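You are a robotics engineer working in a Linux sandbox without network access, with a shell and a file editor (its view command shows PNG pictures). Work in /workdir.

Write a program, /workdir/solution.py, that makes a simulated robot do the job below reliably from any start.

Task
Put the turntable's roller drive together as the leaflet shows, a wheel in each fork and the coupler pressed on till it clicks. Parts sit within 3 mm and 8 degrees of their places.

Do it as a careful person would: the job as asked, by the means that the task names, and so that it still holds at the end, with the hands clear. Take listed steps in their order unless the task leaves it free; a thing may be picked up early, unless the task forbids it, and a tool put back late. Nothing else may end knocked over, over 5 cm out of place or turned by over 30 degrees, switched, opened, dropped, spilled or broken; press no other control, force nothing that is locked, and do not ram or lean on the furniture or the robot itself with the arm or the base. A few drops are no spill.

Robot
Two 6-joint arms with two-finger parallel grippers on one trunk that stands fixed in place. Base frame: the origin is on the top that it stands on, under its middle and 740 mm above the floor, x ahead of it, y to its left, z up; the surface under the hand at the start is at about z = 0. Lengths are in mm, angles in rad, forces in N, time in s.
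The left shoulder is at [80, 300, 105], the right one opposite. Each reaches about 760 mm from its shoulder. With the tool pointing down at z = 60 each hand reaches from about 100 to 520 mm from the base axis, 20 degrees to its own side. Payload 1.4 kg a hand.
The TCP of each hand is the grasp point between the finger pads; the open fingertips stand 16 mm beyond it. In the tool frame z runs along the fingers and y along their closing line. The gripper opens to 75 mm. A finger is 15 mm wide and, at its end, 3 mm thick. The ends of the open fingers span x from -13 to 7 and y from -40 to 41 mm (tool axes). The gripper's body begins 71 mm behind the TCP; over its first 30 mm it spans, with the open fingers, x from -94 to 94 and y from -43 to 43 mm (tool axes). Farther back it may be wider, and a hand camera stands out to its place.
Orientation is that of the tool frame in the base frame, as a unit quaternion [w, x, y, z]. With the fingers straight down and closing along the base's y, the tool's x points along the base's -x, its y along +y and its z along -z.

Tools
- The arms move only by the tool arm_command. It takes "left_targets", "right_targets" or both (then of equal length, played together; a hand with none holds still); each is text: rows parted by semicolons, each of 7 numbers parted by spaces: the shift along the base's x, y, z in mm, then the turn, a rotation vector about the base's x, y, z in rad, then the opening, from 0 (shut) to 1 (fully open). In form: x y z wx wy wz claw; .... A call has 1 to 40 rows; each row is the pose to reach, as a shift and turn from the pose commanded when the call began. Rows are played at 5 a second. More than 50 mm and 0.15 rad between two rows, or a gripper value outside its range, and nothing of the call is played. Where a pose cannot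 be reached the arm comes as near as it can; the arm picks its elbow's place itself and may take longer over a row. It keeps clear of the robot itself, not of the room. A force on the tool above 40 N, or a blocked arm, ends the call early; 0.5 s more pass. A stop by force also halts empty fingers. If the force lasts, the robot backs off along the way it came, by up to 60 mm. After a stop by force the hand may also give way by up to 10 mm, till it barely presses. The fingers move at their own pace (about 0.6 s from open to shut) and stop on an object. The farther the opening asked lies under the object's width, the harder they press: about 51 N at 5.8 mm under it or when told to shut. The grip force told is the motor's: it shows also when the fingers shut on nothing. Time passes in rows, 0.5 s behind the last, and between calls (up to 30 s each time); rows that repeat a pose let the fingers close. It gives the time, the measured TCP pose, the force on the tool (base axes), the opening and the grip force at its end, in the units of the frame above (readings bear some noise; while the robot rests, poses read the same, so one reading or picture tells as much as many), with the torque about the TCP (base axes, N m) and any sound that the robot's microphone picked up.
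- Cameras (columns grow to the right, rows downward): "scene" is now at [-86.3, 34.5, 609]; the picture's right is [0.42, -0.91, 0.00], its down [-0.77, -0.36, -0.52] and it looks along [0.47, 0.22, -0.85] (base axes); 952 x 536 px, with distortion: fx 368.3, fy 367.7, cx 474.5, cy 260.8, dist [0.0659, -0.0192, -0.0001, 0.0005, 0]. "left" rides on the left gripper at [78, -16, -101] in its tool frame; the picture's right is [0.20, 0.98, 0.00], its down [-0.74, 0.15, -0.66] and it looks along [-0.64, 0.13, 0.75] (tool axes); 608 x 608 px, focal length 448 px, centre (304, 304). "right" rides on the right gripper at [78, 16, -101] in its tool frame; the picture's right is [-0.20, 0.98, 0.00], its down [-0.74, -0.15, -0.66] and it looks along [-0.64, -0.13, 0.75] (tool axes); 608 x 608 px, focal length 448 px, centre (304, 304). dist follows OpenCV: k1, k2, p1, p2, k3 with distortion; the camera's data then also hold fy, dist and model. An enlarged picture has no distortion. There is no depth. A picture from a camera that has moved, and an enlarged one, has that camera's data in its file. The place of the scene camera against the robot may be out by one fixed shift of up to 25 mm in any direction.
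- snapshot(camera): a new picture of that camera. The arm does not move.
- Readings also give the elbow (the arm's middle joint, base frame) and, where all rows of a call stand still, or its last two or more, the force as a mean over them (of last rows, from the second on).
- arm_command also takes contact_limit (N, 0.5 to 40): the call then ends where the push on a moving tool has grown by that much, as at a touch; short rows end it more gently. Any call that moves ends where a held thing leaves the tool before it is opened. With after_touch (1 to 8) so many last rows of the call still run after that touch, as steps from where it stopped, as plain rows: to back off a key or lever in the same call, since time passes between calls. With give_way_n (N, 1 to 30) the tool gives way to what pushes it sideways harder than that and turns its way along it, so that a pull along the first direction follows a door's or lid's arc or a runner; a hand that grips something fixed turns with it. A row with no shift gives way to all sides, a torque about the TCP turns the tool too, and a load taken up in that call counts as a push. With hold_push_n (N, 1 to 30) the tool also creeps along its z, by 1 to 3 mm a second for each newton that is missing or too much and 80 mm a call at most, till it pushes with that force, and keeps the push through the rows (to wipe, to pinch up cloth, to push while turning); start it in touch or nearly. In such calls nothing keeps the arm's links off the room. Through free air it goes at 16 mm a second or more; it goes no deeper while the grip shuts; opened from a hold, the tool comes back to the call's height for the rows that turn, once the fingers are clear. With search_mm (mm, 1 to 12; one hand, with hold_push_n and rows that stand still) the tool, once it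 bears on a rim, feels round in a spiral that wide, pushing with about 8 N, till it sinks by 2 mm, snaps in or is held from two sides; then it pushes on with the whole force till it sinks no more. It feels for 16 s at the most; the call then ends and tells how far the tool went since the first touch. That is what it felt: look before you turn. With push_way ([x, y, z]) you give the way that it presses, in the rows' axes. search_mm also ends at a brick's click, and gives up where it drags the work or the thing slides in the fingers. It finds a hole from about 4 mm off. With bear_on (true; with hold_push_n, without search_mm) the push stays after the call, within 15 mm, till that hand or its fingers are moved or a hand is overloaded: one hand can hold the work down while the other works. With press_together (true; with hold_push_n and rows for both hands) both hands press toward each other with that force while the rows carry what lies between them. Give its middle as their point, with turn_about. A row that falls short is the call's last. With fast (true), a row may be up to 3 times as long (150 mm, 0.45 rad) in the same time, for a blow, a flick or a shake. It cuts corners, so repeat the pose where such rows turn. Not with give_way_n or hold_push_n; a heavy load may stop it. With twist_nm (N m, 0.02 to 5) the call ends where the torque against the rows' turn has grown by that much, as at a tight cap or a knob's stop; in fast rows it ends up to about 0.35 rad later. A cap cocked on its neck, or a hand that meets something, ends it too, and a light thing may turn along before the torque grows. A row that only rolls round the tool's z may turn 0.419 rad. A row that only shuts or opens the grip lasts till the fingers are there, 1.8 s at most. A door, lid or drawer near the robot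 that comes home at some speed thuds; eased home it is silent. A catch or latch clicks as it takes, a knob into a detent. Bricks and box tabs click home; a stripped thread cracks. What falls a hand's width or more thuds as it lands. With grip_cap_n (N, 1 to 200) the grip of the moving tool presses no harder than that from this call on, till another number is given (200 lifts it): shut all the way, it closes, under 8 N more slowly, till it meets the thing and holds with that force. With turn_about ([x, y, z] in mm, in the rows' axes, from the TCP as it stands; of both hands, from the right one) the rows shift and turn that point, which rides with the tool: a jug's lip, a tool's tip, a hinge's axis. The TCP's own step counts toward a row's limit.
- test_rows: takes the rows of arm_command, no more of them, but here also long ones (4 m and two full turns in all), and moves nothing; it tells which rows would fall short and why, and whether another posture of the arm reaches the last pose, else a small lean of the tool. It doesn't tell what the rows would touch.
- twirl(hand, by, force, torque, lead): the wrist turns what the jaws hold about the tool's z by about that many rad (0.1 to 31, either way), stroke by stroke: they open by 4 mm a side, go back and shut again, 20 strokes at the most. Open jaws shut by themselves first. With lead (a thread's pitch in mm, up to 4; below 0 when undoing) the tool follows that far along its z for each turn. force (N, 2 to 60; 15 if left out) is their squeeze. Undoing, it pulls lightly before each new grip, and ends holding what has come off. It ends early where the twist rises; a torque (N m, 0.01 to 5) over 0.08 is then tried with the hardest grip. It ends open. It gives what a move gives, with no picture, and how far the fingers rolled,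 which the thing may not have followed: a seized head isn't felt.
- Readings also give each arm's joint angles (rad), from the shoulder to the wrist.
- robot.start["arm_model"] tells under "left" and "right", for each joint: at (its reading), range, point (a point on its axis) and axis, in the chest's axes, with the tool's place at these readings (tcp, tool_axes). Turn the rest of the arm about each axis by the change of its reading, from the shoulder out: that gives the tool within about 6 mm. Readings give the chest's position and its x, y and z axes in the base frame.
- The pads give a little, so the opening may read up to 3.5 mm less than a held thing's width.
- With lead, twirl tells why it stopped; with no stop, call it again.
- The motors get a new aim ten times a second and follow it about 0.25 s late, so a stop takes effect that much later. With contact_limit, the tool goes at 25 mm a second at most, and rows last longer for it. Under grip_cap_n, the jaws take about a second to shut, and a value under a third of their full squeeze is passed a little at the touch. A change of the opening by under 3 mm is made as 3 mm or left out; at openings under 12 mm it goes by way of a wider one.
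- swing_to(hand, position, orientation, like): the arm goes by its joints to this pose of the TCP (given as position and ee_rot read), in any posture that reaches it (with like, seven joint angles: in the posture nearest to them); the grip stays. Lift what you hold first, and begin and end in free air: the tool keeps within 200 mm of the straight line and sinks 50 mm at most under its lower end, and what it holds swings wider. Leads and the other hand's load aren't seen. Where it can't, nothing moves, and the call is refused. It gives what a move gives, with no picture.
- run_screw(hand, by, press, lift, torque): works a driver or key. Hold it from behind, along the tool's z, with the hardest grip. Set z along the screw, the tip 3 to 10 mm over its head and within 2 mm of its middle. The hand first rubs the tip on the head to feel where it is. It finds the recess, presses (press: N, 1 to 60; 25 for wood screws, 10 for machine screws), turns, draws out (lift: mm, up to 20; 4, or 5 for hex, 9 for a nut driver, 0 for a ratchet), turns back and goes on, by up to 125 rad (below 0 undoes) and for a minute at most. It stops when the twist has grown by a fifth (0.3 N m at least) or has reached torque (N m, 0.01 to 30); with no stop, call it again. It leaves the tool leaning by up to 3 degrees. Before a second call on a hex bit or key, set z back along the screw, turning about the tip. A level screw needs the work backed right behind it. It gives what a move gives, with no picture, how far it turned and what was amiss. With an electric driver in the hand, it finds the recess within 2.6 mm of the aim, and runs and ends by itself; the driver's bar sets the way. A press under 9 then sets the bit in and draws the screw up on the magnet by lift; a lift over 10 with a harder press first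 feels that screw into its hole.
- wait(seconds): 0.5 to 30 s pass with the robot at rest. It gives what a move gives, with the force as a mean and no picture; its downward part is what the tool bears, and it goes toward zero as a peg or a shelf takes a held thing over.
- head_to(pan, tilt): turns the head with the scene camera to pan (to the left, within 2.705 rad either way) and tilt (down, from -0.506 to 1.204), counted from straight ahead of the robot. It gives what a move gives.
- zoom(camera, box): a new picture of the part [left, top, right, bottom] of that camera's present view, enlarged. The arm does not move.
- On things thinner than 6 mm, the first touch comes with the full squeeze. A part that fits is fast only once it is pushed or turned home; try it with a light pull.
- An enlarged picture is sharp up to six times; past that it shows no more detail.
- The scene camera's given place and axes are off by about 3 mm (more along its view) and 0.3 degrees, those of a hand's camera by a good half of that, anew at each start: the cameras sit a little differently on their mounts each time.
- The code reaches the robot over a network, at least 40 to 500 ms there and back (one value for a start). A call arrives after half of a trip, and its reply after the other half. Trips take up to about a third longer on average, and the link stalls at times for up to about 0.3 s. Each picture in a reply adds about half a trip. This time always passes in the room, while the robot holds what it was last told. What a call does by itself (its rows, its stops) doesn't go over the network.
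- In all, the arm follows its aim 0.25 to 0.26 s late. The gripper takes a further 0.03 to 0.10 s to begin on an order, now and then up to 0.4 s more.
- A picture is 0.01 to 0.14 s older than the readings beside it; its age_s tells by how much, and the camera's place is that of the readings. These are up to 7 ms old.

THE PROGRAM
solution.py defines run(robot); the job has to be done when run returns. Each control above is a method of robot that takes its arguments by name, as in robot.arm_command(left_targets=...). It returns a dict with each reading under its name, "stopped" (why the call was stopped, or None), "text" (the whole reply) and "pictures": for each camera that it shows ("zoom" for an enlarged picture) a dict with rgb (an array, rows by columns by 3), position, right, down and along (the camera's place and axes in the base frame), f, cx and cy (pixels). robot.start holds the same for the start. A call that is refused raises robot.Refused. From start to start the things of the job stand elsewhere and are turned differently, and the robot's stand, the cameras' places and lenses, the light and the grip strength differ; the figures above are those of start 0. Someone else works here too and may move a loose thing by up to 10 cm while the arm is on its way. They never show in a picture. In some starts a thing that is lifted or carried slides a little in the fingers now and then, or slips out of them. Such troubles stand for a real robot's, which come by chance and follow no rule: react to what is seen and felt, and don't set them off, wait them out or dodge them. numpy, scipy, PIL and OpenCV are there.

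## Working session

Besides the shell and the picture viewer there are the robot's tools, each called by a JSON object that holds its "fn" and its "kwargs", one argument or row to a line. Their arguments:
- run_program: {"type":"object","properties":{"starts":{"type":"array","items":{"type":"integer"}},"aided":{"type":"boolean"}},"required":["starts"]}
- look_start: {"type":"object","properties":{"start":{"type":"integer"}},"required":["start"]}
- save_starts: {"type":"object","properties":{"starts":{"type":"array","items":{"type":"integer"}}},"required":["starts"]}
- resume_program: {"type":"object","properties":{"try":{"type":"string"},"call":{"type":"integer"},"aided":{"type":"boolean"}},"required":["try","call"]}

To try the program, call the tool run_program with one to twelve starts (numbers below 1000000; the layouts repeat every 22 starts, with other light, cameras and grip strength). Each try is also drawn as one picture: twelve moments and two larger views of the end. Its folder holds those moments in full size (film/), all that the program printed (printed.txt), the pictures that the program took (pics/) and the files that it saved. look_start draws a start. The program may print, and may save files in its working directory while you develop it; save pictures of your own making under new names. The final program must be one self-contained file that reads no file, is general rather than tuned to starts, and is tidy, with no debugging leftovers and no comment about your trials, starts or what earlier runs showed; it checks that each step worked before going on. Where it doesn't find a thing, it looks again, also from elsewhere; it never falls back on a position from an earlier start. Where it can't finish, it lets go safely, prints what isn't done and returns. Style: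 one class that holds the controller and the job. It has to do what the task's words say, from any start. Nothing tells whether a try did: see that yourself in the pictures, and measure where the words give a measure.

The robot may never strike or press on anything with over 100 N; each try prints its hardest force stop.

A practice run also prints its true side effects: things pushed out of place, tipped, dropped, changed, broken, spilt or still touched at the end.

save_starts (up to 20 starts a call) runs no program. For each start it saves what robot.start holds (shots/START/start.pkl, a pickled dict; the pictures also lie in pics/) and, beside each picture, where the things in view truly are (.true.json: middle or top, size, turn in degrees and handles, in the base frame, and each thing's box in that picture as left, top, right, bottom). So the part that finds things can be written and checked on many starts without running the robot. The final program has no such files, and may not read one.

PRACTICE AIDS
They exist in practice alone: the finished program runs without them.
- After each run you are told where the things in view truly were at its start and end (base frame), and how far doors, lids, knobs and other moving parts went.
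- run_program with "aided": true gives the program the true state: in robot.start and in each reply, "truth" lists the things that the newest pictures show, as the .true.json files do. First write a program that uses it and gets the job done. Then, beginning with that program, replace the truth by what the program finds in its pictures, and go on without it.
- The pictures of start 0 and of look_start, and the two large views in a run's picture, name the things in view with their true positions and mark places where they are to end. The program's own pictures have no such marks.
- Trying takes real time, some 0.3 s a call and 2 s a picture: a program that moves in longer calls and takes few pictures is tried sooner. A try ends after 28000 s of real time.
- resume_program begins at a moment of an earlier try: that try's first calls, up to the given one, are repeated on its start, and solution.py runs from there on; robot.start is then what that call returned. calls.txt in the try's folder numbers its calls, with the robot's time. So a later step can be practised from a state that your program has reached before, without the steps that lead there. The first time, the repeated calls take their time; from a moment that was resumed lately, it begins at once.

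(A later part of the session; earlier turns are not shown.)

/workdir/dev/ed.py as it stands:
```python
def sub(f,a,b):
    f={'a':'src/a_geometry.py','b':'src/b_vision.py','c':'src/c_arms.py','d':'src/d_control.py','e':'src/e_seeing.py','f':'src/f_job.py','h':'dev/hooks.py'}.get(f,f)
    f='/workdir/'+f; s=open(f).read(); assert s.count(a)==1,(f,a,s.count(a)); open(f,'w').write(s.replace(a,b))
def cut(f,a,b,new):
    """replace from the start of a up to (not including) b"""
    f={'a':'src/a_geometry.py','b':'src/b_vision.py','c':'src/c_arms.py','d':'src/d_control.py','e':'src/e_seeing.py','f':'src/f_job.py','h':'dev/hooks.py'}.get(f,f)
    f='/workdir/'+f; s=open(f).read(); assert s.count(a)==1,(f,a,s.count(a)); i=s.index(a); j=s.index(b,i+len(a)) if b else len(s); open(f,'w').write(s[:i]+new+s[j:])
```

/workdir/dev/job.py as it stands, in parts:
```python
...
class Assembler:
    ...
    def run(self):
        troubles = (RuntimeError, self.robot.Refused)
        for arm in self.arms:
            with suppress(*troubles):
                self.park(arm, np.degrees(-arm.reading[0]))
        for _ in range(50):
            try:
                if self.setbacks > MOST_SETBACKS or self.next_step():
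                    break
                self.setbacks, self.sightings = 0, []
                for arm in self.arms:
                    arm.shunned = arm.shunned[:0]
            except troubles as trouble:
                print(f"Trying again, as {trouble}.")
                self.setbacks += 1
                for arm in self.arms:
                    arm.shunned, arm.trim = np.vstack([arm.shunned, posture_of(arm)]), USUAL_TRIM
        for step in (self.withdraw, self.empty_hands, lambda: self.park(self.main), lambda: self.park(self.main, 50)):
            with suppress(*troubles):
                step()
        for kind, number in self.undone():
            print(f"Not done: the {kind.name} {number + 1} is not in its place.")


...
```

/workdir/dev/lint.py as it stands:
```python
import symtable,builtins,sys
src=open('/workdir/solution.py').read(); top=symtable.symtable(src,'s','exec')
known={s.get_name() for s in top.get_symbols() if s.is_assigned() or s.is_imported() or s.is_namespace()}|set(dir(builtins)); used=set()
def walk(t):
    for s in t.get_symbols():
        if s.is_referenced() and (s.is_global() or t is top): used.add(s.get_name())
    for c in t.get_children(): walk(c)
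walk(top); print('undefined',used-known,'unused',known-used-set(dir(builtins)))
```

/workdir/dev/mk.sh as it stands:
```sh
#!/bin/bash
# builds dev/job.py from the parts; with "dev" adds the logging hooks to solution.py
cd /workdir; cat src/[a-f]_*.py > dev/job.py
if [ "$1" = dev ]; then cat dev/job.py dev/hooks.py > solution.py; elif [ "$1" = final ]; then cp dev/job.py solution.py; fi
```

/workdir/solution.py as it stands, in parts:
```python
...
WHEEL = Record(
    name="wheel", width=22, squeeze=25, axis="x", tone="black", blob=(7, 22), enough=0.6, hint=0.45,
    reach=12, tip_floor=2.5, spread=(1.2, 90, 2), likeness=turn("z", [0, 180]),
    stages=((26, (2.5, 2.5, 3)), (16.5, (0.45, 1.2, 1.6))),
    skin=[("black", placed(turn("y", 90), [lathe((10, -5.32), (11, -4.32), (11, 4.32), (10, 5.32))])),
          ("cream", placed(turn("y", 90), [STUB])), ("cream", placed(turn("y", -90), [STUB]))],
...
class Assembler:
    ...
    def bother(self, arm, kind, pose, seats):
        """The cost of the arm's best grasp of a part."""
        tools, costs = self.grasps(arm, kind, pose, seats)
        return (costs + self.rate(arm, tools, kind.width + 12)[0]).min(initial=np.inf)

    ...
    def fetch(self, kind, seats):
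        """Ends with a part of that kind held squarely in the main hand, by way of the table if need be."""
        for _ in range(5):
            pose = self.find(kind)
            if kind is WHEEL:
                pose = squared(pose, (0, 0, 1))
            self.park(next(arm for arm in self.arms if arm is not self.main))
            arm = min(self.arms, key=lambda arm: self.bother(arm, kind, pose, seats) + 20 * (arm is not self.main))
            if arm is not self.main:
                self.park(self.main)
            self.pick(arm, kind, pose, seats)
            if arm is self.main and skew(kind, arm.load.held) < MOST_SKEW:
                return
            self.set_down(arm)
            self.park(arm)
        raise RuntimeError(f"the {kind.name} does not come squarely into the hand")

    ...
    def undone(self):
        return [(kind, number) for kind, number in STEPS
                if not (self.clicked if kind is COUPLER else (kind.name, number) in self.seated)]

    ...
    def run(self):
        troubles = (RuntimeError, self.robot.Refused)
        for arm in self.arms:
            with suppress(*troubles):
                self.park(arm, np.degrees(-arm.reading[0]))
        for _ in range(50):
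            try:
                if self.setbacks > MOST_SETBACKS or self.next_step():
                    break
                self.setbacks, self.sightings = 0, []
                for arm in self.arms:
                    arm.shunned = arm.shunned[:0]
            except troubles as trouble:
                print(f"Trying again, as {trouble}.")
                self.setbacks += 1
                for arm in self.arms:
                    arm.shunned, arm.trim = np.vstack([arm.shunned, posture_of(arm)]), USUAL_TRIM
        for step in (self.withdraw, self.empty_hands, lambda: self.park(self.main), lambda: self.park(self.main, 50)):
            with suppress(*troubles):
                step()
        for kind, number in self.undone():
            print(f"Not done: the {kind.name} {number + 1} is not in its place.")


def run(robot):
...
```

```bash
cd /workdir; . dev/env; python - <<'E'
from ed import *
sub('f', "troubles = (RuntimeError, self.robot.Refused)", "troubles = (RuntimeError, ValueError, self.robot.Refused)")
E
dev/mk.sh dev; python dev/lint.py; cat dev/resume.txt; echo "{'start': 2, 'seated': [('roller guide', 0)]}" > dev/resume.txt; sed -n 84,90p runs/042_start4402/calls.txt
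```

```text
undefined set() unused {'run'}
dict(start=131, seated=[('roller guide',0),('wheel',0)])
84 103.6 s zoom
85 104.0 s test_rows
86 110.6 s arm_command
87 110.6 s snapshot
88 110.8 s zoom
89 111.0 s snapshot
90 111.3 s zoom
```

{"fn": "resume_program", "kwargs": {
  "try": "042_start4402",
  "call": 88,
  "aided": true
}}

```text
start 4402: the program ran to its end; ended at 529 s after 377 calls; force stops 0; side effects: none; picture: runs/043_start4402/film.png
truly, at the start (base frame, mm): turntable plinth middle [265.0, -218.0, 30.0], turned 73.0 degrees; roller guide middle [221.0, 85.0, 8.0], turned -140.0 degrees; turntable wheel middle [362.0, -496.0, 11.0], turned -20.0 degrees; turntable wheel middle [317.0, -509.0, 11.0], turned 63.0 degrees; turntable wheel middle [94.0, -538.0, 11.0], turned 124.0 degrees; wheel rest middle [232.0, -485.0, 4.0], turned -90.0 degrees; leaflet middle [575.0, -94.0, 133.0], turned -81.0 degrees
truly, at the end (base frame, mm): turntable plinth middle [265.0, -218.0, 30.0], turned 73.0 degrees; roller guide middle [254.0, -229.0, 42.0], turned 133.0 degrees; turntable wheel middle [343.0, -241.0, 45.0], turned -17.0 degrees; turntable wheel middle [247.0, -139.0, 45.0], turned 103.0 degrees; turntable wheel middle [208.0, -272.0, 45.0], turned 43.0 degrees; drive coupler middle [265.0, -218.0, 60.0], turned -109.0 degrees; wheel rest middle [232.0, -485.0, 4.0], turned -90.0 degrees
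Trying again, as the wheel slipped out of the fingers.
Trying again, as the right arm has no clear posture for its next step.
Trying again, as the left arm has no clear posture for its next step.
Trying again, as the left arm has no clear posture for its next step.
```

```bash
cd /workdir; . dev/env; grep -v "REC\|fit \|ease\|AIM\|follow " runs/043_start4402/log.txt | cut -c1-200 | head -170
```

```text
[2 113s] grip left 75 -> 75.0 0.1
[4 115s] grip right 75 -> 74.5 0.0
[4 115s] park left 15.126085791453734
[4 115s] park right -19.99622705006573
[6 118s] withdraw
[6 118s] find_plinth
[8 120s]    TRUTH pli[265, -218, 30]73/0 gui[254, -229, 42]133/0 whe[362, -496, 11]-20/0 whe[317, -509, 11]63/0 whe[343, -266, 44]-152/107
[8 120s] look_at right 
[10 123s]    visit right lean 0 q [ 0.35 -0.14  1.94  1.35  1.57  0.09]
[10 123s] calibrate right
[11 123s]    TRUTH pli[265, -218, 30]73/0 gui[254, -229, 42]133/0 whe[362, -496, 11]-20/0 whe[317, -509, 11]63/0 whe[343, -266, 44]-152/107
[13 123s]    TRUTH pli[265, -218, 30]73/0 gui[254, -229, 42]133/0 whe[362, -496, 11]-20/0 whe[317, -509, 11]63/0 whe[343, -266, 44]-152/107
[13 123s]    bias [ 0.    0.12 -0.13  1.53 -2.61 -0.02] plinth [ 258.52 -212.42   34.37] h-19.3 t[-0.02  0.02]
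[13 123s] fetch wheel 
[13 123s] find wheel
[13 123s] park left 15
[15 125s]    TRUTH pli[265, -218, 30]73/0 gui[254, -229, 42]133/0 whe[362, -496, 11]-20/0 whe[317, -509, 11]63/0 whe[343, -266, 44]-152/107 cou[95, -428, 9]-171/0
[18 125s] park left
[18 125s]    bother left inf
[18 125s]    bother right 0.3
[18 125s] pick right wheel  
[19 130s] grip right 35 -> 35.6 0.0
[21 134s]    visit right lean 1 q [-0.55  0.48  1.42  1.24  1.57 -0.2 ]
[22 134s]    TRUTH pli[265, -218, 30]73/0 gui[254, -229, 42]133/0 whe[362, -496, 11]-20/0 whe[317, -509, 11]63/0 whe[343, -266, 44]-152/107 cou[95, -428, 9]-171/0
[25 136s]    visit right lean 0 q [-0.55  0.49  1.41  1.23  1.56 -0.16]
[25 136s] descend right  
[33 144s] grip right 0 -> 20.7 20.6
[35 145s]    held [ 1.72 -0.11 11.58] [  0.35   0.   179.93] skew 0.3
[35 145s] insert wheel 0
[37 151s]    visit right lean 0 q [0.14 0.19 1.69 1.26 1.57 0.48]
[37 151s] descend right  
[38 151s]    TRUTH pli[265, -218, 30]73/0 gui[254, -229, 42]133/0 whe[341, -246, 92]-18/0 whe[317, -509, 11]63/0 whe[343, -266, 44]-152/107 cou[95, -428, 9]-171/0
[38 151s]    bias [-0.24 -0.01  0.02  1.35 -2.63  0.18] plinth [ 262.54 -208.18   34.08] h-19.9 t[0.03 0.03]
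[39 151s]    held [ 1.76 -0.16 14.16] [  -0.23    0.   -179.65] skew 0.7
[41 153s]    TRUTH pli[265, -218, 30]73/0 gui[254, -229, 42]133/0 whe[343, -243, 73]-17/0 whe[317, -509, 11]63/0 whe[343, -266, 44]-152/107 cou[95, -428, 9]-171/0
[41 153s]    bias [-0.15 -0.08  0.06  1.53 -2.68  0.11] plinth [ 262.11 -207.51   33.79] h-19.7 t[-0.12  0.  ]
[42 153s]    held [ 1.67 -0.12 14.26] [ -0.35  -0.   180.  ] skew 0.2
[44 154s]    TRUTH pli[265, -218, 30]73/0 gui[254, -229, 42]133/0 whe[343, -241, 62]-17/0 whe[317, -509, 11]63/0 whe[343, -266, 44]-152/107 cou[95, -428, 9]-171/0
[44 154s]    bias [-0.12 -0.1   0.04  1.53 -2.63  0.11] plinth [ 261.6  -207.21   33.99] h-19.7 t[ 0.03 -0.06]
[45 154s]    held [ 1.68 -0.14 14.21] [   0.3   -0.  -179.8] skew 0.4
[47 159s] SINKS 8.5 True 8.0
[49 164s] SINKS 0 True 0.3
[50 165s] grip right 32 -> 31.9 0.1
[51 167s] check wheel 0
[52 167s]    TRUTH pli[265, -218, 30]73/0 gui[254, -229, 42]133/0 whe[343, -241, 45]-17/0 whe[317, -509, 11]63/0 whe[317, -295, 44]65/65 cou[95, -428, 9]-171/0
[52 167s]    bias [-0.13 -0.02  0.12  1.45 -2.59  0.15] plinth [ 261.28 -208.48   34.21] h-19.7 t[ 0.01 -0.01]
[53 167s] SEATED wheel 0 guide h0.7
[53 167s] withdraw
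[53 167s] fetch wheel 
[53 167s] find wheel
[53 167s] park left 15
[55 168s]    TRUTH pli[265, -218, 30]73/0 gui[254, -229, 42]133/0 whe[343, -241, 45]-17/0 whe[317, -295, 44]65/65 cou[95, -428, 9]-171/0
[56 168s] park left
[56 168s]    bother left inf
[56 168s]    bother right 110.4
[56 168s] pick right wheel  
[57 171s] grip right 35 -> 34.7 0.2
[59 173s]    visit right lean 0 q [-0.04  0.06  1.84  1.24  1.57  0.43]
[60 173s]    TRUTH pli[265, -218, 30]73/0 gui[254, -229, 42]133/0 whe[343, -241, 45]-17/0 whe[317, -509, 11]63/0 whe[317, -295, 44]65/65 cou[95, -428, 9]-171/0
[63 176s]    visit right lean 1 q [-0.05  0.07  1.83  1.23  1.55  0.44]
[63 176s] descend right  
[69 180s] grip right 0 -> 22.7 21.6
[71 181s]    held [ 3.55 -0.05 11.93] [-20.57  84.32 -22.02] skew 83.0
[71 181s] set_down right
[73 182s]    TRUTH pli[265, -218, 30]73/0 gui[254, -229, 42]133/0 whe[343, -241, 45]-17/0 whe[317, -509, 11]63/0 whe[314, -294, 85]57/68 cou[95, -428, 9]-171/0
[75 184s]    TRUTH pli[265, -218, 30]73/0 gui[254, -229, 42]133/0 whe[343, -241, 45]-17/0 whe[317, -509, 11]63/0 whe[314, -294, 85]57/68 cou[95, -428, 9]-171/0
[77 192s]    visit right lean 49 q [-0.42 -0.11  2.39  0.02  1.62  0.04]
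[80 196s] grip right 32 -> 31.9 0.0
[81 198s] park right
[83 203s] find wheel
[83 203s] park left 15
[85 205s]    TRUTH pli[265, -218, 30]73/0 gui[254, -229, 42]133/0 whe[343, -241, 45]-17/0 whe[317, -509, 11]63/0 whe[406, -462, 10]-19/73
[93 210s]    TRUTH pli[265, -218, 30]73/0 gui[254, -229, 42]133/0 whe[343, -241, 45]-17/0 whe[317, -509, 11]63/0 whe[406, -462, 10]-19/73
[101 217s]    TRUTH pli[265, -218, 30]73/0 gui[254, -229, 42]133/0 whe[343, -241, 45]-17/0 whe[317, -509, 11]63/0 whe[406, -462, 10]-19/73 cou[95, -428, 9]-171/0
[107 217s] look_at right 
[109 224s]    visit right lean 0 q [-1.05 -0.06  1.87  1.34  1.57 -0.01]
[110 224s]    TRUTH pli[265, -218, 30]73/0 gui[254, -229, 42]133/0 whe[343, -241, 45]-17/0 whe[317, -509, 11]63/0 cou[95, -428, 9]-171/0
[112 224s] park left
[112 224s]    bother left inf
[112 224s]    bother right 2.4
[112 224s] pick right wheel  
[113 226s] grip right 35 -> 34.7 0.0
[115 232s]    visit right lean 0 q [-0.83  0.28  1.71  1.14  1.57  1.26]
[116 232s]    TRUTH pli[265, -218, 30]73/0 gui[254, -229, 42]133/0 whe[343, -241, 45]-17/0 whe[317, -509, 11]63/0 cou[95, -428, 9]-171/0
[119 235s]    visit right lean 1 q [-0.82  0.28  1.72  1.14  1.57  1.27]
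[119 235s] descend right  
[127 243s] grip right 0 -> 21.0 21.3
[129 244s]    held [-0.02 -0.11 10.3 ] [  -0.09    0.   -179.77] skew 0.5
[129 244s] insert wheel 1
[130 244s]    NOT ALLOWED 24 36 [ 0.87  0.02  1.88  1.24  1.57 -0.53]
[131 244s]    NOT ALLOWED 14 36 [ 0.17  0.13  1.81  1.21  1.57 -0.89]
[132 244s]    NOT ALLOWED 17 36 [ 0.59  0.06  1.83  1.25  1.57 -0.53]
[133 244s]    NOT ALLOWED 17 36 [ 0.59  0.06  1.72  1.37  1.57 -0.53]
[134 244s]    NOT ALLOWED 24 36 [ 0.87  0.02  1.76  1.36  1.57 -0.53]
[135 244s]    NOT ALLOWED 14 36 [ 0.17  0.12  1.65  1.38  1.57 -0.89]
[136 244s]    NOT ALLOWED 17 36 [ 0.59 -0.08  1.97  1.25  1.57 -0.53]
[137 244s]    NOT ALLOWED 14 36 [ 0.17 -0.08  1.97  1.25  1.57 -0.89]
[138 244s]    NOT ALLOWED 17 36 [ 0.59 -0.08  1.86  1.37  1.57 -0.53]
[139 244s]    NOT ALLOWED 14 36 [ 0.17 -0.08  1.86  1.37  1.57 -0.89]
[140 244s]    NOT ALLOWED 14 36 [ 0.17 -0.27  2.17  1.24  1.57 -0.89]
[141 244s]    NOT ALLOWED 17 36 [ 0.59 -0.28  2.13  1.29  1.57 -0.53]
[142 244s]    NOT ALLOWED 17 36 [ 0.59 -0.27  2.01  1.4   1.57 -0.53]
[143 244s]    NOT ALLOWED 14 36 [ 0.17 -0.27  2.01  1.41  1.57 -0.89]
[144 244s]    NOT ALLOWED 17 36 [ 0.59 -0.44  2.26  1.32  1.57 -0.53]
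[145 244s]    NOT ALLOWED 14 36 [ 0.17 -0.44  2.28  1.3   1.57 -0.89]
[146 244s]    NOT ALLOWED 24 36 [ 0.87 -0.05  1.95  1.25  1.57 -0.53]
[147 244s]    NOT ALLOWED 24 36 [ 0.87 -0.06  1.83  1.37  1.57 -0.53]
[148 244s]    NOT ALLOWED 17 36 [ 0.59 -0.43  2.11  1.46  1.57 -0.53]
[149 244s]    NOT ALLOWED 14 36 [ 0.17 -0.43  2.11  1.46  1.57 -0.89]
[150 244s]    NOT ALLOWED 14 36 [ 0.17 -0.07  2.04  1.17  1.57 -0.89]
[153 257s]    visit right lean 0 q [ 0.58 -0.14  2.03  1.25  1.57  1.96]
[153 257s] descend right  
[154 257s]    TRUTH pli[265, -218, 30]73/0 gui[254, -229, 42]133/0 whe[343, -241, 45]-17/0 whe[253, -134, 93]103/1 cou[95, -428, 9]-171/0
[154 257s]    bias [-0.24 -0.38  0.62  1.14 -2.85  0.3 ] plinth [ 255.65 -212.43   34.16] h-19.7 t[0.03 0.09]
[155 257s]    held [-0.08 -0.11 13.31] [ -1.78  -0.   179.83] skew 1.2
[157 259s]    TRUTH pli[265, -218, 30]73/0 gui[254, -229, 42]133/0 whe[343, -241, 45]-17/0 whe[246, -137, 72]103/0 cou[95, -428, 9]-171/0
[157 259s]    bias [-0.22 -0.35  0.64  1.18 -2.82  0.34] plinth [ 256.14 -213.83   34.01] h-20.1 t[-0.02 -0.04]
[158 259s]    held [-0.07 -0.12 13.33] [ -1.43  -0.   179.81] skew 1.0
[160 260s]    TRUTH pli[265, -218, 30]73/0 gui[254, -229, 42]133/0 whe[343, -241, 45]-17/0 whe[248, -139, 63]103/0 cou[95, -428, 9]-171/0
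[160 260s]    bias [-0.22 -0.38  0.57  1.19 -2.86  0.38] plinth [ 256.26 -213.52   33.91] h-20.1 t[-0.02  0.04]
[161 260s]    held [-0.22 -0.19 13.56] [   1.48   -0.   -179.98] skew 0.9
[163 266s] SINKS 8.5 True 8.2
[165 270s] SINKS 0.1834704306673629 True 0.5
[166 272s] grip right 32 -> 31.6 0.1
[167 273s] check wheel 1
[168 273s]    TRUTH pli[265, -218, 30]73/0 gui[253, -228, 42]133/0 whe[342, -241, 45]-17/0 whe[248, -139, 45]103/0 cou[95, -428, 9]-171/0
[168 273s]    bias [-0.24 -0.34  0.7   1.16 -2.86  0.37] plinth [ 255.83 -213.58   34.19] h-19.9 t[ 0.03 -0.  ]
[169 273s] SEATED wheel 1 guide h0.2
[169 273s] withdraw
[169 273s] fetch wheel 
[169 273s] find wheel
[169 273s] park left 15
[171 275s]    TRUTH pli[265, -218, 30]73/0 gui[253, -228, 42]133/0 whe[342, -241, 45]-17/0 whe[248, -139, 45]103/0 whe[406, -462, 10]-19/73 cou[95, -428, 9]-171/0
[174 275s] park left
[174 275s]    bother left inf
[174 275s]    bother right 189.7
[174 275s] pick right wheel  
[175 279s] grip right 35 -> 34.7 0.1
[177 287s]    visit right lean 6 q [-0.43  0.69  1.13  1.43  1.58 -0.05]
[178 287s]    TRUTH pli[265, -218, 30]73/0 gui[253, -228, 42]133/0 whe[248, -139, 45]103/0 whe[406, -462, 10]-19/73 cou[95, -428, 9]-171/0
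[181 290s]    visit right lean 6 q [-0.43  0.72  1.08  1.45  1.57 -0.04]
[181 290s] descend right  
[192 301s] grip right 0 -> 20.7 21.0
[193 303s]    REPLY arm_command stopped in row 4 (right hand): the held thing left the tool; the commanded pose is now the measured one ['stopped in row 4 (right hand): the held thing left the tool; t
[194 304s] withdraw
[196 307s] fetch wheel 
[196 307s] find wheel
[197 307s]    TRUTH pli[265, -218, 30]73/0 gui[253, -228, 42]133/0 whe[248, -139, 45]103/0 whe[394, -458, 11]-19/54 cou[95, -428, 9]-171/0
[198 307s] park left
[198 307s]    bother left inf
[198 307s]    bother right 2.5
[198 307s] pick right wheel  
[199 309s] grip right 35 -> 35.0 0.1
[201 312s]    visit right lean 0 q [-0.43  0.55  1.35  1.25  1.57 -0.04]
[202 312s]    TRUTH pli[265, -218, 30]73/0 gui[253, -228, 42]133/0 whe[248, -139, 45]103/0 whe[394, -458, 11]-19/54 cou[95, -428, 9]-171/0
[205 314s]    visit right lean 1 q [-0.43  0.54  1.35  1.25  1.57 -0.05]
[205 314s] descend right  
[216 325s] grip right 0 -> 21.0 20.5
[218 327s]    held [ 0.34 -0.07 14.55] [  1.63   0.   179.86] skew 1.1
[218 327s] insert wheel 2
[219 327s]    NOT ALLOWED 31 36 [ 0.35 -0.35  2.39  1.09  1.56 -0.35]
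[219 327s] !! TROUBLE in visit the right arm has no clear posture for its next step
[219 327s] withdraw
[220 329s] set_down right
[222 330s]    TRUTH pli[265, -218, 30]73/0 gui[253, -228, 42]133/0 whe[342, -241, 45]-17/0 whe[248, -139, 45]103/0 whe[391, -456, 94]-19/54 cou[95, -428, 9]-171/0
[224 332s]    TRUTH pli[265, -218, 30]73/0 gui[253, -228, 42]133/0 whe[342, -241, 45]-17/0 whe[248, -139, 45]103/0 whe[392, -456, 95]-19/54 cou[95, -428, 9]-171/0
[226 335s]    visit right lean 1 q [-0.38  0.4   1.58  1.15  1.55 -0.91]
[229 339s] grip right 32 -> 31.6 0.0
[230 340s] inspect wheel 2
[232 344s]    visit right lean 0 q [ 0.36 -0.36  2.15  1.35  1.57 -0.34]
```

```bash
cd /workdir; . dev/env; grep -v "REC\|fit \|ease\|AIM\|follow \|TRUTH\|bias" runs/043_start4402/log.txt | sed -n '/^\[232 /,$p' | cut -c1-200 | head -120; for d in runs/03*; do s=${d##*start}; if [ $((s % 22)) = 2 ]; then echo == $d; cat $d/printed.txt; fi; done
```

```text
[232 344s]    visit right lean 0 q [ 0.36 -0.36  2.15  1.35  1.57 -0.34]
[232 344s] check wheel 2
[234 344s] TROUBLE NOT SEATED wheel 2 guide h0.1
[236 350s]    visit right lean 0 q [-0.01 -0.42  2.18  1.37  1.57  0.85]
[236 350s] check wheel 2
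[238 350s] TROUBLE NOT SEATED wheel 2 guide h0.3
[238 350s] fetch wheel 
[238 350s] find wheel
[242 350s] park left
[242 350s]    bother left inf
[242 350s]    bother right 23.1
[242 350s] pick right wheel  
[243 353s] grip right 35 -> 34.7 0.1
[245 362s]    visit right lean 8 q [-0.37  0.48  1.46  1.28  1.67 -0.88]
[249 364s]    visit right lean 8 q [-0.34  0.49  1.44  1.29  1.67 -0.85]
[249 364s] descend right  
[257 372s] grip right 0 -> 20.7 21.0
[259 374s]    held [ 2.35 -0.08 10.05] [-0.   -7.31  0.01] skew 7.3
[259 374s] insert wheel 2
[261 382s]    visit right lean 7 q [ 0.37 -0.21  2.12  1.34  1.61 -0.33]
[261 382s] descend right  
[263 382s]    held [ 2.37 -0.08 10.03] [ 0.01 -7.4  -0.15] skew 7.4
[266 384s]    held [ 2.38 -0.08 10.01] [ 0.01 -7.44 -0.1 ] skew 7.4
[271 388s]    held [ 2.41 -0.14  9.97] [ 0.01 -7.43 -0.12] skew 7.4
[273 393s] SINKS 8.5 True 8.7
[275 398s] SINKS 3.7746436503830054 True 4.2
[276 399s] grip right 32 -> 31.6 0.1
[277 400s] check wheel 2
[279 400s] SEATED wheel 2 guide h0.1
[279 400s] withdraw
[279 400s] fetch coupler 
[279 400s] find coupler
[279 400s] park left 15
[286 406s] park left
[286 406s]    bother left inf
[286 406s]    bother right inf
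[286 406s] park right
[288 415s] pick left coupler  
[288 415s] calibrate left
[291 416s] grip left 47 -> 47.0 0.1
[291 416s] !! TROUBLE in visit the left arm has no clear posture for its next step
[291 416s] withdraw
[291 416s] fetch coupler 
[291 416s] find coupler
[292 416s] park left 15
[299 423s] park left
[299 423s]    bother left inf
[299 423s]    bother right inf
[299 423s] park right
[299 423s] pick left coupler  
[300 426s] grip left 47 -> 47.0 0.1
[300 426s] !! TROUBLE in visit the left arm has no clear posture for its next step
[300 426s] withdraw
[300 426s] fetch coupler 
[300 426s] find coupler
[301 426s] park left 15
[308 433s] look_at right 
[310 443s]    visit right lean 0 q [-1.36 -0.51  2.17  1.46  1.57 -0.06]
[312 443s] park left
[312 443s]    bother left inf
[312 443s]    bother right 25.3
[312 443s] pick right coupler  
[313 445s] grip right 47 -> 46.8 0.0
[315 449s]    visit right lean 7 q [-1.09 -0.29  2.32  1.2   1.64 -0.48]
[318 449s]    NOT ALLOWED 30 36 [-1.09 -0.04  2.41  1.01  1.68 -0.32]
[320 457s]    visit right lean 14 q [-1.38 -0.11  2.23  1.27  1.57  0.07]
[324 462s]    visit right lean 14 q [-1.37 -0.1   2.22  1.27  1.57  0.08]
[324 462s] descend right  
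[330 466s] grip right 0 -> 32.8 41.9
[332 467s]    held [ 0.36 -0.08 11.94] [  19.     -4.42 -149.12] skew 14.4
[332 467s] insert coupler 0
[334 475s]    visit right lean 14 q [0.18 0.1  1.82 1.44 1.44 0.52]
[334 475s] descend right  
[336 475s]    held [ 0.41 -0.05 11.9 ] [  19.41   -4.89 -149.88] skew 14.7
[339 476s]    held [ 0.47 -0.06 11.83] [  19.38   -4.81 -149.97] skew 14.7
[342 478s]    held [ 0.59 -0.05 11.7 ] [  19.45   -5.29 -150.31] skew 14.8
[346 481s]    held [ 0.6  -0.05 11.68] [  19.35   -5.37 -150.43] skew 14.7
[348 486s] SINKS 4.5 True 4.1
[350 490s] SINKS 0 True 1.6
[350 490s] press right 
[358 498s]    REPLY arm_command None ['heard: snap']
[359 501s] PRESSED True F -1.3
[360 502s] grip right 44 -> 44.0 0.1
[361 503s] withdraw
[361 503s] inspect wheel 0
[363 505s]    visit right lean 0 q [0.14 0.17 1.67 1.3  1.57 0.47]
[363 505s] check wheel 0
[365 505s] SEATED wheel 0 guide h0.2
[365 505s] inspect wheel 1
[367 514s]    visit right lean 0 q [ 0.87 -0.01  1.87  1.28  1.57 -0.91]
[367 514s] check wheel 1
[369 514s] SEATED wheel 1 guide h-0.0
[369 514s] inspect wheel 2
[371 520s]    visit right lean 0 q [ 0.36 -0.35  2.14  1.35  1.57 -0.39]
[371 520s] check wheel 2
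[373 520s] SEATED wheel 2 guide h0.2
[373 520s] withdraw
[373 520s] park right
[375 526s] park right 50
[377 529s] END real 452 s, cpu 66
== runs/034_start156
== runs/036_start2202
Trying again, as the right arm has no clear posture for its next step.
== runs/038_start2202
Traceback (most recent call last):
  File "solution.py", line 1435, in run
    try: job.run()
         ~~~~~~~^^
  File "solution.py", line 1294, in run
    if self.setbacks > 7 or self.next_step():
                            ~~~~~~~~~~~~~~^^
  File "solution.py", line 1280, in next_step
    self.fetch(kind, self.seats(kind, number))
    ~~~~~~~~~~^^^^^^^^^^^^^^^^^^^^^^^^^^^^^^^^
  File "solution.py", line 1369, in g
    try: r = f(self, *a, **k)
             ~^^^^^^^^^^^^^^^
  File "solution.py", line 1141, in fetch
    pose = self.find(kind)
  File "solution.py", line 1369, in g
    try: r = f(self, *a, **k)
             ~^^^^^^^^^^^^^^^
  File "solution.py", line 964, in find
    pose = self.spot(kind, view, arm)
  File "solution.py", line 873, in spot
    if support < HINT or any(norm((pose - seat)[:2, 3]) < 24 for seat in taken):
                 ^^^^
NameError: name 'HINT' is not defined
```

```bash
cd /workdir; . dev/env; python - <<'E'
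from ed import *
sub('f', """            arm = min(self.arms, key=lambda arm: self.bother(arm, kind, pose, seats) + 20 * (arm is not self.main))
""", """            costs = [self.bother(arm, kind, pose, seats) + 20 * (arm is not self.main) for arm in self.arms]
            if np.isinf(min(costs)):
                raise RuntimeError(f"neither hand can take the {kind.name} where it was seen")
            arm = self.arms[np.argmin(costs)]
""")
sub('f', """        for kind, number in self.undone():
            print(f"Not done: the {kind.name} {number + 1} is not in its place.")
""", """        for kind, number in self.undone():
            name = f"wheel {number + 1}" if kind is WHEEL else f"the {kind.name}"
            print(f"Not done: {name} is not in its place.")
""")
E
dev/mk.sh final; python dev/lint.py; awk 'length>120' solution.py; wc -l solution.py; diff dev/job_041.py solution.py
```

```text
undefined set() unused {'run'}
1343 solution.py
436c436
< STRAIGHTEST_ELBOW = 0.3
---
> STRAIGHTEST_ELBOW = 0.55
458c458
<                   eye=inv(tool) @ camera_pose(picture), calibrated=False,
---
>                   outward=1 if side == "left" else -1, eye=inv(tool) @ camera_pose(picture), calibrated=False,
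493a494,506
> def joint_step(slopes, miss, least, most):
>     """The joints' turns that best make up for a miss. Where one meets its bound, the others take over."""
>     step, free = np.zeros_like(miss), np.ones(miss.shape, bool)
>     damping = np.multiply.outer(10 + 100 * norm(miss, axis=1), np.eye(6))
>     for _ in range(4):
>         back = np.swapaxes(slopes * free[:, None], 1, 2)
>         rest = miss[..., None] - slopes @ (step * ~free)[..., None]
>         wish = np.linalg.solve(back @ np.swapaxes(back, 1, 2) + damping, back @ rest)[..., 0] + step * ~free
>         step = np.clip(wish, least, most)
>         free &= step == wish
>     return step / np.maximum(1, np.abs(step).max(1, keepdims=True) / 0.5)
> 
> 
501,504c514,516
<         postures = np.c_[-bearing, np.tile([0.5, 1.5, 1.1, np.pi / 2], (len(tools), 1)), roll]
<     scale = np.r_[1, 1, 1, 200, 200, 200]
<     for _ in range(15):
<         postures = np.clip(postures, low, high)
---
>         postures = np.c_[-bearing * arm.outward, np.tile([0.5, 1.5, 1.1, 1.57], (len(tools), 1)), roll * arm.outward]
>     postures, scale = np.clip(postures, low, high), np.r_[1, 1, 1, 200, 200, 200]
>     for count in range(15):
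508c520
<         if np.abs(miss).max() < 0.02:
---
>         if count == 14 or np.all(np.abs(miss) < 0.02):
511,514c523,524
<         back = np.swapaxes(slopes, 1, 2)
<         step = np.linalg.solve(back @ slopes + 10 * np.eye(6), back @ miss[..., None])[..., 0]
<         postures = postures + step / np.maximum(1, np.abs(step).max(1, keepdims=True) / 0.5)
<     return np.clip(postures, low, high), norm(miss, axis=1)
---
>         postures = postures + joint_step(slopes, miss, low - postures, high - postures)
>     return postures, norm(miss, axis=1)
551a562,568
> def pinched(kind, held):
>     """A part's pose in the tool's frame, in its usual form: a wheel is spun till its z lies between the pads."""
>     if kind is WHEEL:
>         return squared(held, np.cross((0, 1, 0), held[:3, 0]) * np.copysign(1, held[0, 0]))
>     return held
> 
> 
572a590
> MOST_SETBACKS = 11                  # in one step
644a663,664
>         if arm.command is not None and np.abs(arm.command - arm.reading).max() > 0.08:
>             arm.command = None          # the arm is held up far from its command, so that rows start afresh
721a742
>             cost += 2 * short_above[fine]
788c809
<         spot = shift(*arm.points[0, :2]) @ turn("z", [bearing * np.sign(arm.points[0, 1])]) @ shift(170, 0, 125)
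---
>         spot = shift(*arm.points[0, :2]) @ turn("z", [bearing * arm.outward]) @ shift(170, 0, 125)
888c909
<         self.read(self.robot.head_to(pan=pan * np.sign(self.main.points[0, 1]), tilt=1.05))
---
>         self.read(self.robot.head_to(pan=pan * self.main.outward, tilt=1.05))
1078c1099
<         arm.load = Record(kind=kind, held=shift(y=-held[1, 3]) @ held, source=tool_of(arm))
---
>         arm.load = Record(kind=kind, held=pinched(kind, shift(y=-held[1, 3]) @ held), source=tool_of(arm))
1100,1102c1121
<         arm.load.held = inv(tool) @ best[0]
<         if kind is WHEEL:
<             arm.load.held = squared(arm.load.held, (0, 0, -1))
---
>         arm.load.held = pinched(kind, inv(tool) @ best[0])
1150c1169,1172
<             arm = min(self.arms, key=lambda arm: self.bother(arm, kind, pose, seats) + 20 * (arm is not self.main))
---
>             costs = [self.bother(arm, kind, pose, seats) + 20 * (arm is not self.main) for arm in self.arms]
>             if np.isinf(min(costs)):
>                 raise RuntimeError(f"neither hand can take the {kind.name} where it was seen")
>             arm = self.arms[np.argmin(costs)]
1296c1318
<         troubles = (RuntimeError, self.robot.Refused)
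---
>         troubles = (RuntimeError, ValueError, self.robot.Refused)
1299,1300c1321,1322
<                 self.park(arm, np.degrees(-arm.reading[0]) * np.sign(arm.points[0, 1]))
<         for _ in range(40):
---
>                 self.park(arm, np.degrees(-arm.reading[0]))
>         for _ in range(50):
1302c1324
<                 if self.setbacks > 7 or self.next_step():
---
>                 if self.setbacks > MOST_SETBACKS or self.next_step():
1316c1338,1339
<             print(f"Not done: the {kind.name} {number + 1} is not in its place.")
---
>             name = f"wheel {number + 1}" if kind is WHEEL else f"the {kind.name}"
>             print(f"Not done: {name} is not in its place.")
```

{"fn": "run_program", "kwargs": {
  "starts": [6602,6606,6610,6609,6612,6613,6614,6615,6616,6617,6619,6620],
  "aided": false
}}

```text
start 6602: the program ran to its end; ended at 478 s after 342 calls; force stops 0; side effects: none; picture: runs/044_start6602/film.png
truly, at the start (base frame, mm): turntable plinth middle [265.0, -218.0, 30.0], turned 73.0 degrees; roller guide middle [221.0, 85.0, 8.0], turned -140.0 degrees; turntable wheel middle [362.0, -496.0, 11.0], turned -20.0 degrees; turntable wheel middle [317.0, -509.0, 11.0], turned 63.0 degrees; turntable wheel middle [94.0, -538.0, 11.0], turned 124.0 degrees; drive coupler middle [95.0, -428.0, 9.0], turned -171.0 degrees; wheel rest middle [232.0, -485.0, 4.0], turned -90.0 degrees; leaflet middle [575.0, -94.0, 133.0], turned -81.0 degrees
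truly, at the end (base frame, mm): turntable plinth middle [265.0, -218.0, 30.0], turned 73.0 degrees; roller guide middle [253.0, -229.0, 42.0], turned 134.0 degrees; turntable wheel middle [246.0, -140.0, 45.0], turned 104.0 degrees; turntable wheel middle [208.0, -274.0, 45.0], turned 44.0 degrees; turntable wheel middle [342.0, -240.0, 45.0], turned 164.0 degrees; drive coupler middle [265.0, -218.0, 60.0], turned -107.0 degrees; wheel rest middle [232.0, -485.0, 4.0], turned -90.0 degrees
Trying again, as the right arm has no clear posture for its next step.

start 6606: the program ran to its end; ended at 389 s after 290 calls; force stops 0; side effects: none; picture: runs/044_start6606/film.png
truly, at the start (base frame, mm): turntable plinth middle [319.0, -170.0, 30.0], turned -47.0 degrees; roller guide middle [200.0, 84.0, 8.0], turned -178.0 degrees; turntable wheel middle [555.0, -363.0, 11.0], turned -101.0 degrees; turntable wheel middle [399.0, -317.0, 11.0], turned -93.0 degrees; drive coupler middle [487.0, -280.0, 9.0], turned -109.0 degrees; wheel rest middle [507.0, -462.0, 4.0], turned -45.0 degrees; leaflet middle [609.0, -65.0, 133.0], turned -43.0 degrees
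truly, at the end (base frame, mm): turntable plinth middle [319.0, -170.0, 30.0], turned -47.0 degrees; roller guide middle [303.0, -165.0, 42.0], turned 73.0 degrees; turntable wheel middle [243.0, -146.0, 45.0], turned 163.0 degrees; turntable wheel middle [378.0, -116.0, 45.0], turned 43.0 degrees; turntable wheel middle [337.0, -248.0, 45.0], turned 103.0 degrees; drive coupler middle [319.0, -170.0, 60.0], turned -47.0 degrees; wheel rest middle [507.0, -462.0, 4.0], turned -45.0 degrees

start 6610: the program ran to its end; ended at 487 s after 379 calls; force stops 0; side effects: none; picture: runs/044_start6610/film.png
truly, at the start (base frame, mm): turntable plinth middle [302.0, -223.0, 30.0], turned 140.0 degrees; roller guide middle [183.0, 51.0, 8.0], turned 65.0 degrees; turntable wheel middle [588.0, -367.0, 11.0], turned 175.0 degrees; turntable wheel middle [436.0, -321.0, 11.0], turned 177.0 degrees; turntable wheel middle [417.0, -569.0, 11.0], turned 100.0 degrees; drive coupler middle [648.0, -404.0, 9.0], turned 73.0 degrees; leaflet middle [570.0, -93.0, 133.0], turned -54.0 degrees; wheel rest middle [507.0, -462.0, 4.0], turned -45.0 degrees
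truly, at the end (base frame, mm): turntable plinth middle [302.0, -223.0, 30.0], turned 140.0 degrees; roller guide middle [313.0, -209.0, 42.0], turned -40.0 degrees; turntable wheel middle [223.0, -208.0, 45.0], turned 170.0 degrees; turntable wheel middle [354.0, -161.0, 45.0], turned -130.0 degrees; turntable wheel middle [330.0, -297.0, 45.0], turned 111.0 degrees; drive coupler middle [302.0, -223.0, 60.0], turned 80.0 degrees; wheel rest middle [507.0, -462.0, 4.0], turned -45.0 degrees

start 6609: the program ran to its end; ended at 428 s after 314 calls; force stops 0; side effects: none; picture: runs/044_start6609/film.png
truly, at the start (base frame, mm): turntable plinth middle [332.0, 201.0, 30.0], turned -97.0 degrees; roller guide middle [263.0, 525.0, 8.0], turned 59.0 degrees; turntable wheel middle [80.0, 146.0, 11.0], turned 11.0 degrees; turntable wheel middle [141.0, 8.0, 11.0], turned 12.0 degrees; turntable wheel middle [430.0, -50.0, 11.0], turned 177.0 degrees; drive coupler middle [105.0, 81.0, 9.0], turned -34.0 degrees; leaflet middle [587.0, 248.0, 133.0], turned -86.0 degrees; wheel rest middle [232.0, -85.0, 4.0], turned -90.0 degrees
truly, at the end (base frame, mm): turntable plinth middle [332.0, 201.0, 30.0], turned -97.0 degrees; roller guide middle [325.0, 216.0, 42.0], turned 23.0 degrees; turntable wheel middle [284.0, 138.0, 45.0], turned 53.0 degrees; turntable wheel middle [300.0, 275.0, 45.0], turned -67.0 degrees; turntable wheel middle [411.0, 192.0, 45.0], turned 173.0 degrees; drive coupler middle [332.0, 201.0, 60.0], turned 23.0 degrees; wheel rest middle [232.0, -85.0, 4.0], turned -90.0 degrees; leaflet middle [587.0, 248.0, 133.0], turned -86.0 degrees
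Trying again, as the wheel is no longer where it was seen.

start 6612: the program ran to its end; ended at 343 s after 271 calls; force stops 0; side effects: none; picture: runs/044_start6612/film.png
truly, at the start (base frame, mm): turntable plinth middle [341.0, 291.0, 30.0], turned 95.0 degrees; roller guide middle [232.0, 621.0, 8.0], turned -51.0 degrees; turntable wheel middle [131.0, -41.0, 11.0], turned -161.0 degrees; turntable wheel middle [347.0, 94.0, 11.0], turned 175.0 degrees; turntable wheel middle [118.0, 86.0, 11.0], turned 154.0 degrees; drive coupler middle [340.0, 26.0, 9.0], turned 63.0 degrees; leaflet middle [591.0, 382.0, 133.0], turned -89.0 degrees; wheel rest middle [232.0, 15.0, 4.0], turned -90.0 degrees
truly, at the end (base frame, mm): turntable plinth middle [341.0, 291.0, 30.0], turned 95.0 degrees; roller guide middle [357.0, 293.0, 42.0], turned -85.0 degrees; turntable wheel middle [294.0, 357.0, 45.0], turned 125.0 degrees; turntable wheel middle [420.0, 298.0, 45.0], turned -175.0 degrees; turntable wheel middle [307.0, 219.0, 45.0], turned -115.0 degrees; drive coupler middle [341.0, 291.0, 60.0], turned 34.0 degrees; wheel rest middle [232.0, 15.0, 4.0], turned -90.0 degrees; leaflet middle [591.0, 382.0, 133.0], turned -89.0 degrees

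start 6613: the program ran to its end; ended at 417 s after 372 calls; force stops 0; side effects: none; picture: runs/044_start6613/film.png
truly, at the start (base frame, mm): turntable plinth middle [317.0, 285.0, 30.0], turned -92.0 degrees; roller guide middle [284.0, 572.0, 8.0], turned -165.0 degrees; turntable wheel middle [296.0, 15.0, 11.0], turned 41.0 degrees; turntable wheel middle [184.0, 63.0, 11.0], turned 109.0 degrees; turntable wheel middle [308.0, 59.0, 11.0], turned 177.0 degrees; drive coupler middle [189.0, 131.0, 9.0], turned 87.0 degrees; leaflet middle [575.0, 327.0, 133.0], turned -88.0 degrees; wheel rest middle [232.0, 15.0, 4.0], turned -90.0 degrees
truly, at the end (base frame, mm): turntable plinth middle [250.0, 308.0, 30.0], turned -91.0 degrees; roller guide middle [267.0, 307.0, 42.0], turned -90.0 degrees; turntable wheel middle [330.0, 308.0, 45.0], turned 0.0 degrees; turntable wheel middle [209.0, 238.0, 45.0], turned -120.0 degrees; turntable wheel middle [210.0, 377.0, 45.0], turned -60.0 degrees; drive coupler middle [250.0, 308.0, 60.0], turned 29.0 degrees; wheel rest middle [232.0, 15.0, 4.0], turned -90.0 degrees; leaflet middle [575.0, 327.0, 133.0], turned -88.0 degrees

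start 6614: the program ran to its end; ended at 414 s after 292 calls; force stops 0; side effects: none; picture: runs/044_start6614/film.png
truly, at the start (base frame, mm): turntable plinth middle [353.0, 203.0, 30.0], turned -93.0 degrees; roller guide middle [351.0, 455.0, 8.0], turned 12.0 degrees; turntable wheel middle [398.0, 32.0, 11.0], turned -165.0 degrees; turntable wheel middle [182.0, 113.0, 11.0], turned 129.0 degrees; turntable wheel middle [463.0, 20.0, 11.0], turned 170.0 degrees; drive coupler middle [227.0, -208.0, 9.0], turned 142.0 degrees; leaflet middle [602.0, 217.0, 133.0], turned -89.0 degrees; wheel rest middle [232.0, -85.0, 4.0], turned -90.0 degrees
truly, at the end (base frame, mm): turntable plinth middle [353.0, 203.0, 30.0], turned -93.0 degrees; roller guide middle [345.0, 217.0, 42.0], turned 28.0 degrees; turntable wheel middle [432.0, 200.0, 45.0], turned 178.0 degrees; turntable wheel middle [310.0, 134.0, 45.0], turned 57.0 degrees; turntable wheel middle [315.0, 274.0, 45.0], turned 118.0 degrees; drive coupler middle [353.0, 203.0, 60.0], turned 26.0 degrees; wheel rest middle [232.0, -85.0, 4.0], turned -90.0 degrees

start 6615: the program ran to its end; ended at 384 s after 279 calls; force stops 0; side effects: none; picture: runs/044_start6615/film.png
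truly, at the start (base frame, mm): turntable plinth middle [278.0, 327.0, 30.0], turned -88.0 degrees; roller guide middle [343.0, 609.0, 8.0], turned 135.0 degrees; turntable wheel middle [375.0, 165.0, 11.0], turned 157.0 degrees; turntable wheel middle [433.0, 94.0, 11.0], turned -58.0 degrees; turntable wheel middle [133.0, -36.0, 11.0], turned -52.0 degrees; drive coupler middle [171.0, 91.0, 9.0], turned -59.0 degrees; leaflet middle [595.0, 418.0, 133.0], turned -90.0 degrees; wheel rest middle [232.0, 15.0, 4.0], turned -90.0 degrees
truly, at the end (base frame, mm): turntable plinth middle [278.0, 327.0, 30.0], turned -88.0 degrees; roller guide middle [269.0, 341.0, 42.0], turned 34.0 degrees; turntable wheel middle [232.0, 394.0, 45.0], turned 124.0 degrees; turntable wheel middle [243.0, 255.0, 45.0], turned 64.0 degrees; turntable wheel middle [358.0, 333.0, 45.0], turned 4.0 degrees; drive coupler middle [278.0, 327.0, 60.0], turned -88.0 degrees; wheel rest middle [232.0, 15.0, 4.0], turned -90.0 degrees; leaflet middle [595.0, 418.0, 133.0], turned -90.0 degrees

start 6616: the program ran to its end; ended at 350 s after 267 calls; force stops 0; side effects: none; picture: runs/044_start6616/film.png
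truly, at the start (base frame, mm): turntable plinth middle [302.0, 268.0, 30.0], turned -83.0 degrees; roller guide middle [305.0, 518.0, 8.0], turned -161.0 degrees; turntable wheel middle [330.0, 44.0, 11.0], turned 139.0 degrees; turntable wheel middle [167.0, 101.0, 11.0], turned 62.0 degrees; turntable wheel middle [421.0, -19.0, 11.0], turned -147.0 degrees; drive coupler middle [353.0, -52.0, 9.0], turned 131.0 degrees; leaflet middle [593.0, 285.0, 133.0], turned -92.0 degrees; wheel rest middle [229.0, 14.0, 4.0], turned -109.0 degrees
truly, at the end (base frame, mm): turntable plinth middle [302.0, 268.0, 30.0], turned -83.0 degrees; roller guide middle [295.0, 253.0, 42.0], turned 157.0 degrees; turntable wheel middle [270.0, 195.0, 45.0], turned 67.0 degrees; turntable wheel middle [381.0, 278.0, 45.0], turned -173.0 degrees; turntable wheel middle [253.0, 333.0, 45.0], turned -53.0 degrees; drive coupler middle [302.0, 268.0, 60.0], turned -84.0 degrees; wheel rest middle [229.0, 14.0, 4.0], turned -109.0 degrees; leaflet middle [593.0, 285.0, 133.0], turned -92.0 degrees

start 6617: the program ran to its end; ended at 516 s after 357 calls; force stops 0; side effects: none; picture: runs/044_start6617/film.png
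truly, at the start (base frame, mm): turntable plinth middle [341.0, 122.0, 30.0], turned 88.0 degrees; roller guide middle [305.0, 420.0, 8.0], turned 79.0 degrees; turntable wheel middle [148.0, -137.0, 11.0], turned 109.0 degrees; turntable wheel middle [342.0, -150.0, 11.0], turned -173.0 degrees; turntable wheel middle [227.0, -321.0, 11.0], turned 21.0 degrees; drive coupler middle [79.0, -43.0, 9.0], turned 95.0 degrees; wheel rest middle [232.0, -185.0, 4.0], turned -90.0 degrees; leaflet middle [595.0, 122.0, 133.0], turned -87.0 degrees
truly, at the end (base frame, mm): turntable plinth middle [341.0, 122.0, 30.0], turned 88.0 degrees; roller guide middle [358.0, 122.0, 42.0], turned -93.0 degrees; turntable wheel middle [422.0, 119.0, 45.0], turned 177.0 degrees; turntable wheel middle [305.0, 194.0, 45.0], turned 117.0 degrees; turntable wheel middle [298.0, 55.0, 45.0], turned 57.0 degrees; drive coupler middle [341.0, 122.0, 60.0], turned 147.0 degrees; wheel rest middle [232.0, -185.0, 4.0], turned -90.0 degrees

start 6619: the program ran to its end; ended at 357 s after 305 calls; force stops 0; side effects: none; picture: runs/044_start6619/film.png
truly, at the start (base frame, mm): turntable plinth middle [267.0, 170.0, 30.0], turned -90.0 degrees; roller guide middle [311.0, 432.0, 8.0], turned 58.0 degrees; turntable wheel middle [272.0, 6.0, 11.0], turned 67.0 degrees; turntable wheel middle [89.0, -146.0, 11.0], turned -39.0 degrees; turntable wheel middle [131.0, -16.0, 11.0], turned -164.0 degrees; drive coupler middle [322.0, -57.0, 9.0], turned -118.0 degrees; leaflet middle [548.0, 212.0, 133.0], turned -89.0 degrees; wheel rest middle [182.0, -135.0, 4.0], turned -90.0 degrees
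truly, at the end (base frame, mm): turntable plinth middle [267.0, 170.0, 30.0], turned -90.0 degrees; roller guide middle [259.0, 185.0, 42.0], turned 29.0 degrees; turntable wheel middle [226.0, 102.0, 45.0], turned 59.0 degrees; turntable wheel middle [347.0, 168.0, 45.0], turned -1.0 degrees; turntable wheel middle [229.0, 241.0, 45.0], turned 119.0 degrees; drive coupler middle [267.0, 170.0, 60.0], turned -90.0 degrees; wheel rest middle [182.0, -135.0, 4.0], turned -90.0 degrees; leaflet middle [548.0, 212.0, 133.0], turned -89.0 degrees
Trying again, as the roller guide is no longer where it was seen.

start 6620: the program ran to its end; ended at 487 s after 320 calls; force stops 0; side effects: none; picture: runs/044_start6620/film.png
truly, at the start (base frame, mm): turntable plinth middle [235.0, 281.0, 30.0], turned -90.0 degrees; roller guide middle [150.0, 552.0, 8.0], turned 133.0 degrees; turntable wheel middle [99.0, -81.0, 11.0], turned -2.0 degrees; turntable wheel middle [150.0, 81.0, 11.0], turned -67.0 degrees; turntable wheel middle [175.0, -147.0, 11.0], turned 16.0 degrees; drive coupler middle [311.0, -29.0, 9.0], turned -119.0 degrees; leaflet middle [514.0, 302.0, 133.0], turned -98.0 degrees; wheel rest middle [232.0, -85.0, 4.0], turned -90.0 degrees
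truly, at the end (base frame, mm): turntable plinth middle [235.0, 281.0, 30.0], turned -90.0 degrees; roller guide middle [227.0, 295.0, 42.0], turned 30.0 degrees; turntable wheel middle [195.0, 212.0, 45.0], turned -121.0 degrees; turntable wheel middle [315.0, 281.0, 45.0], turned 0.0 degrees; turntable wheel middle [195.0, 351.0, 45.0], turned -60.0 degrees; drive coupler middle [235.0, 281.0, 60.0], turned 30.0 degrees; wheel rest middle [232.0, -85.0, 4.0], turned -90.0 degrees; leaflet middle [514.0, 302.0, 133.0], turned -98.0 degrees
Trying again, as the left arm has no clear posture for its next step.
```

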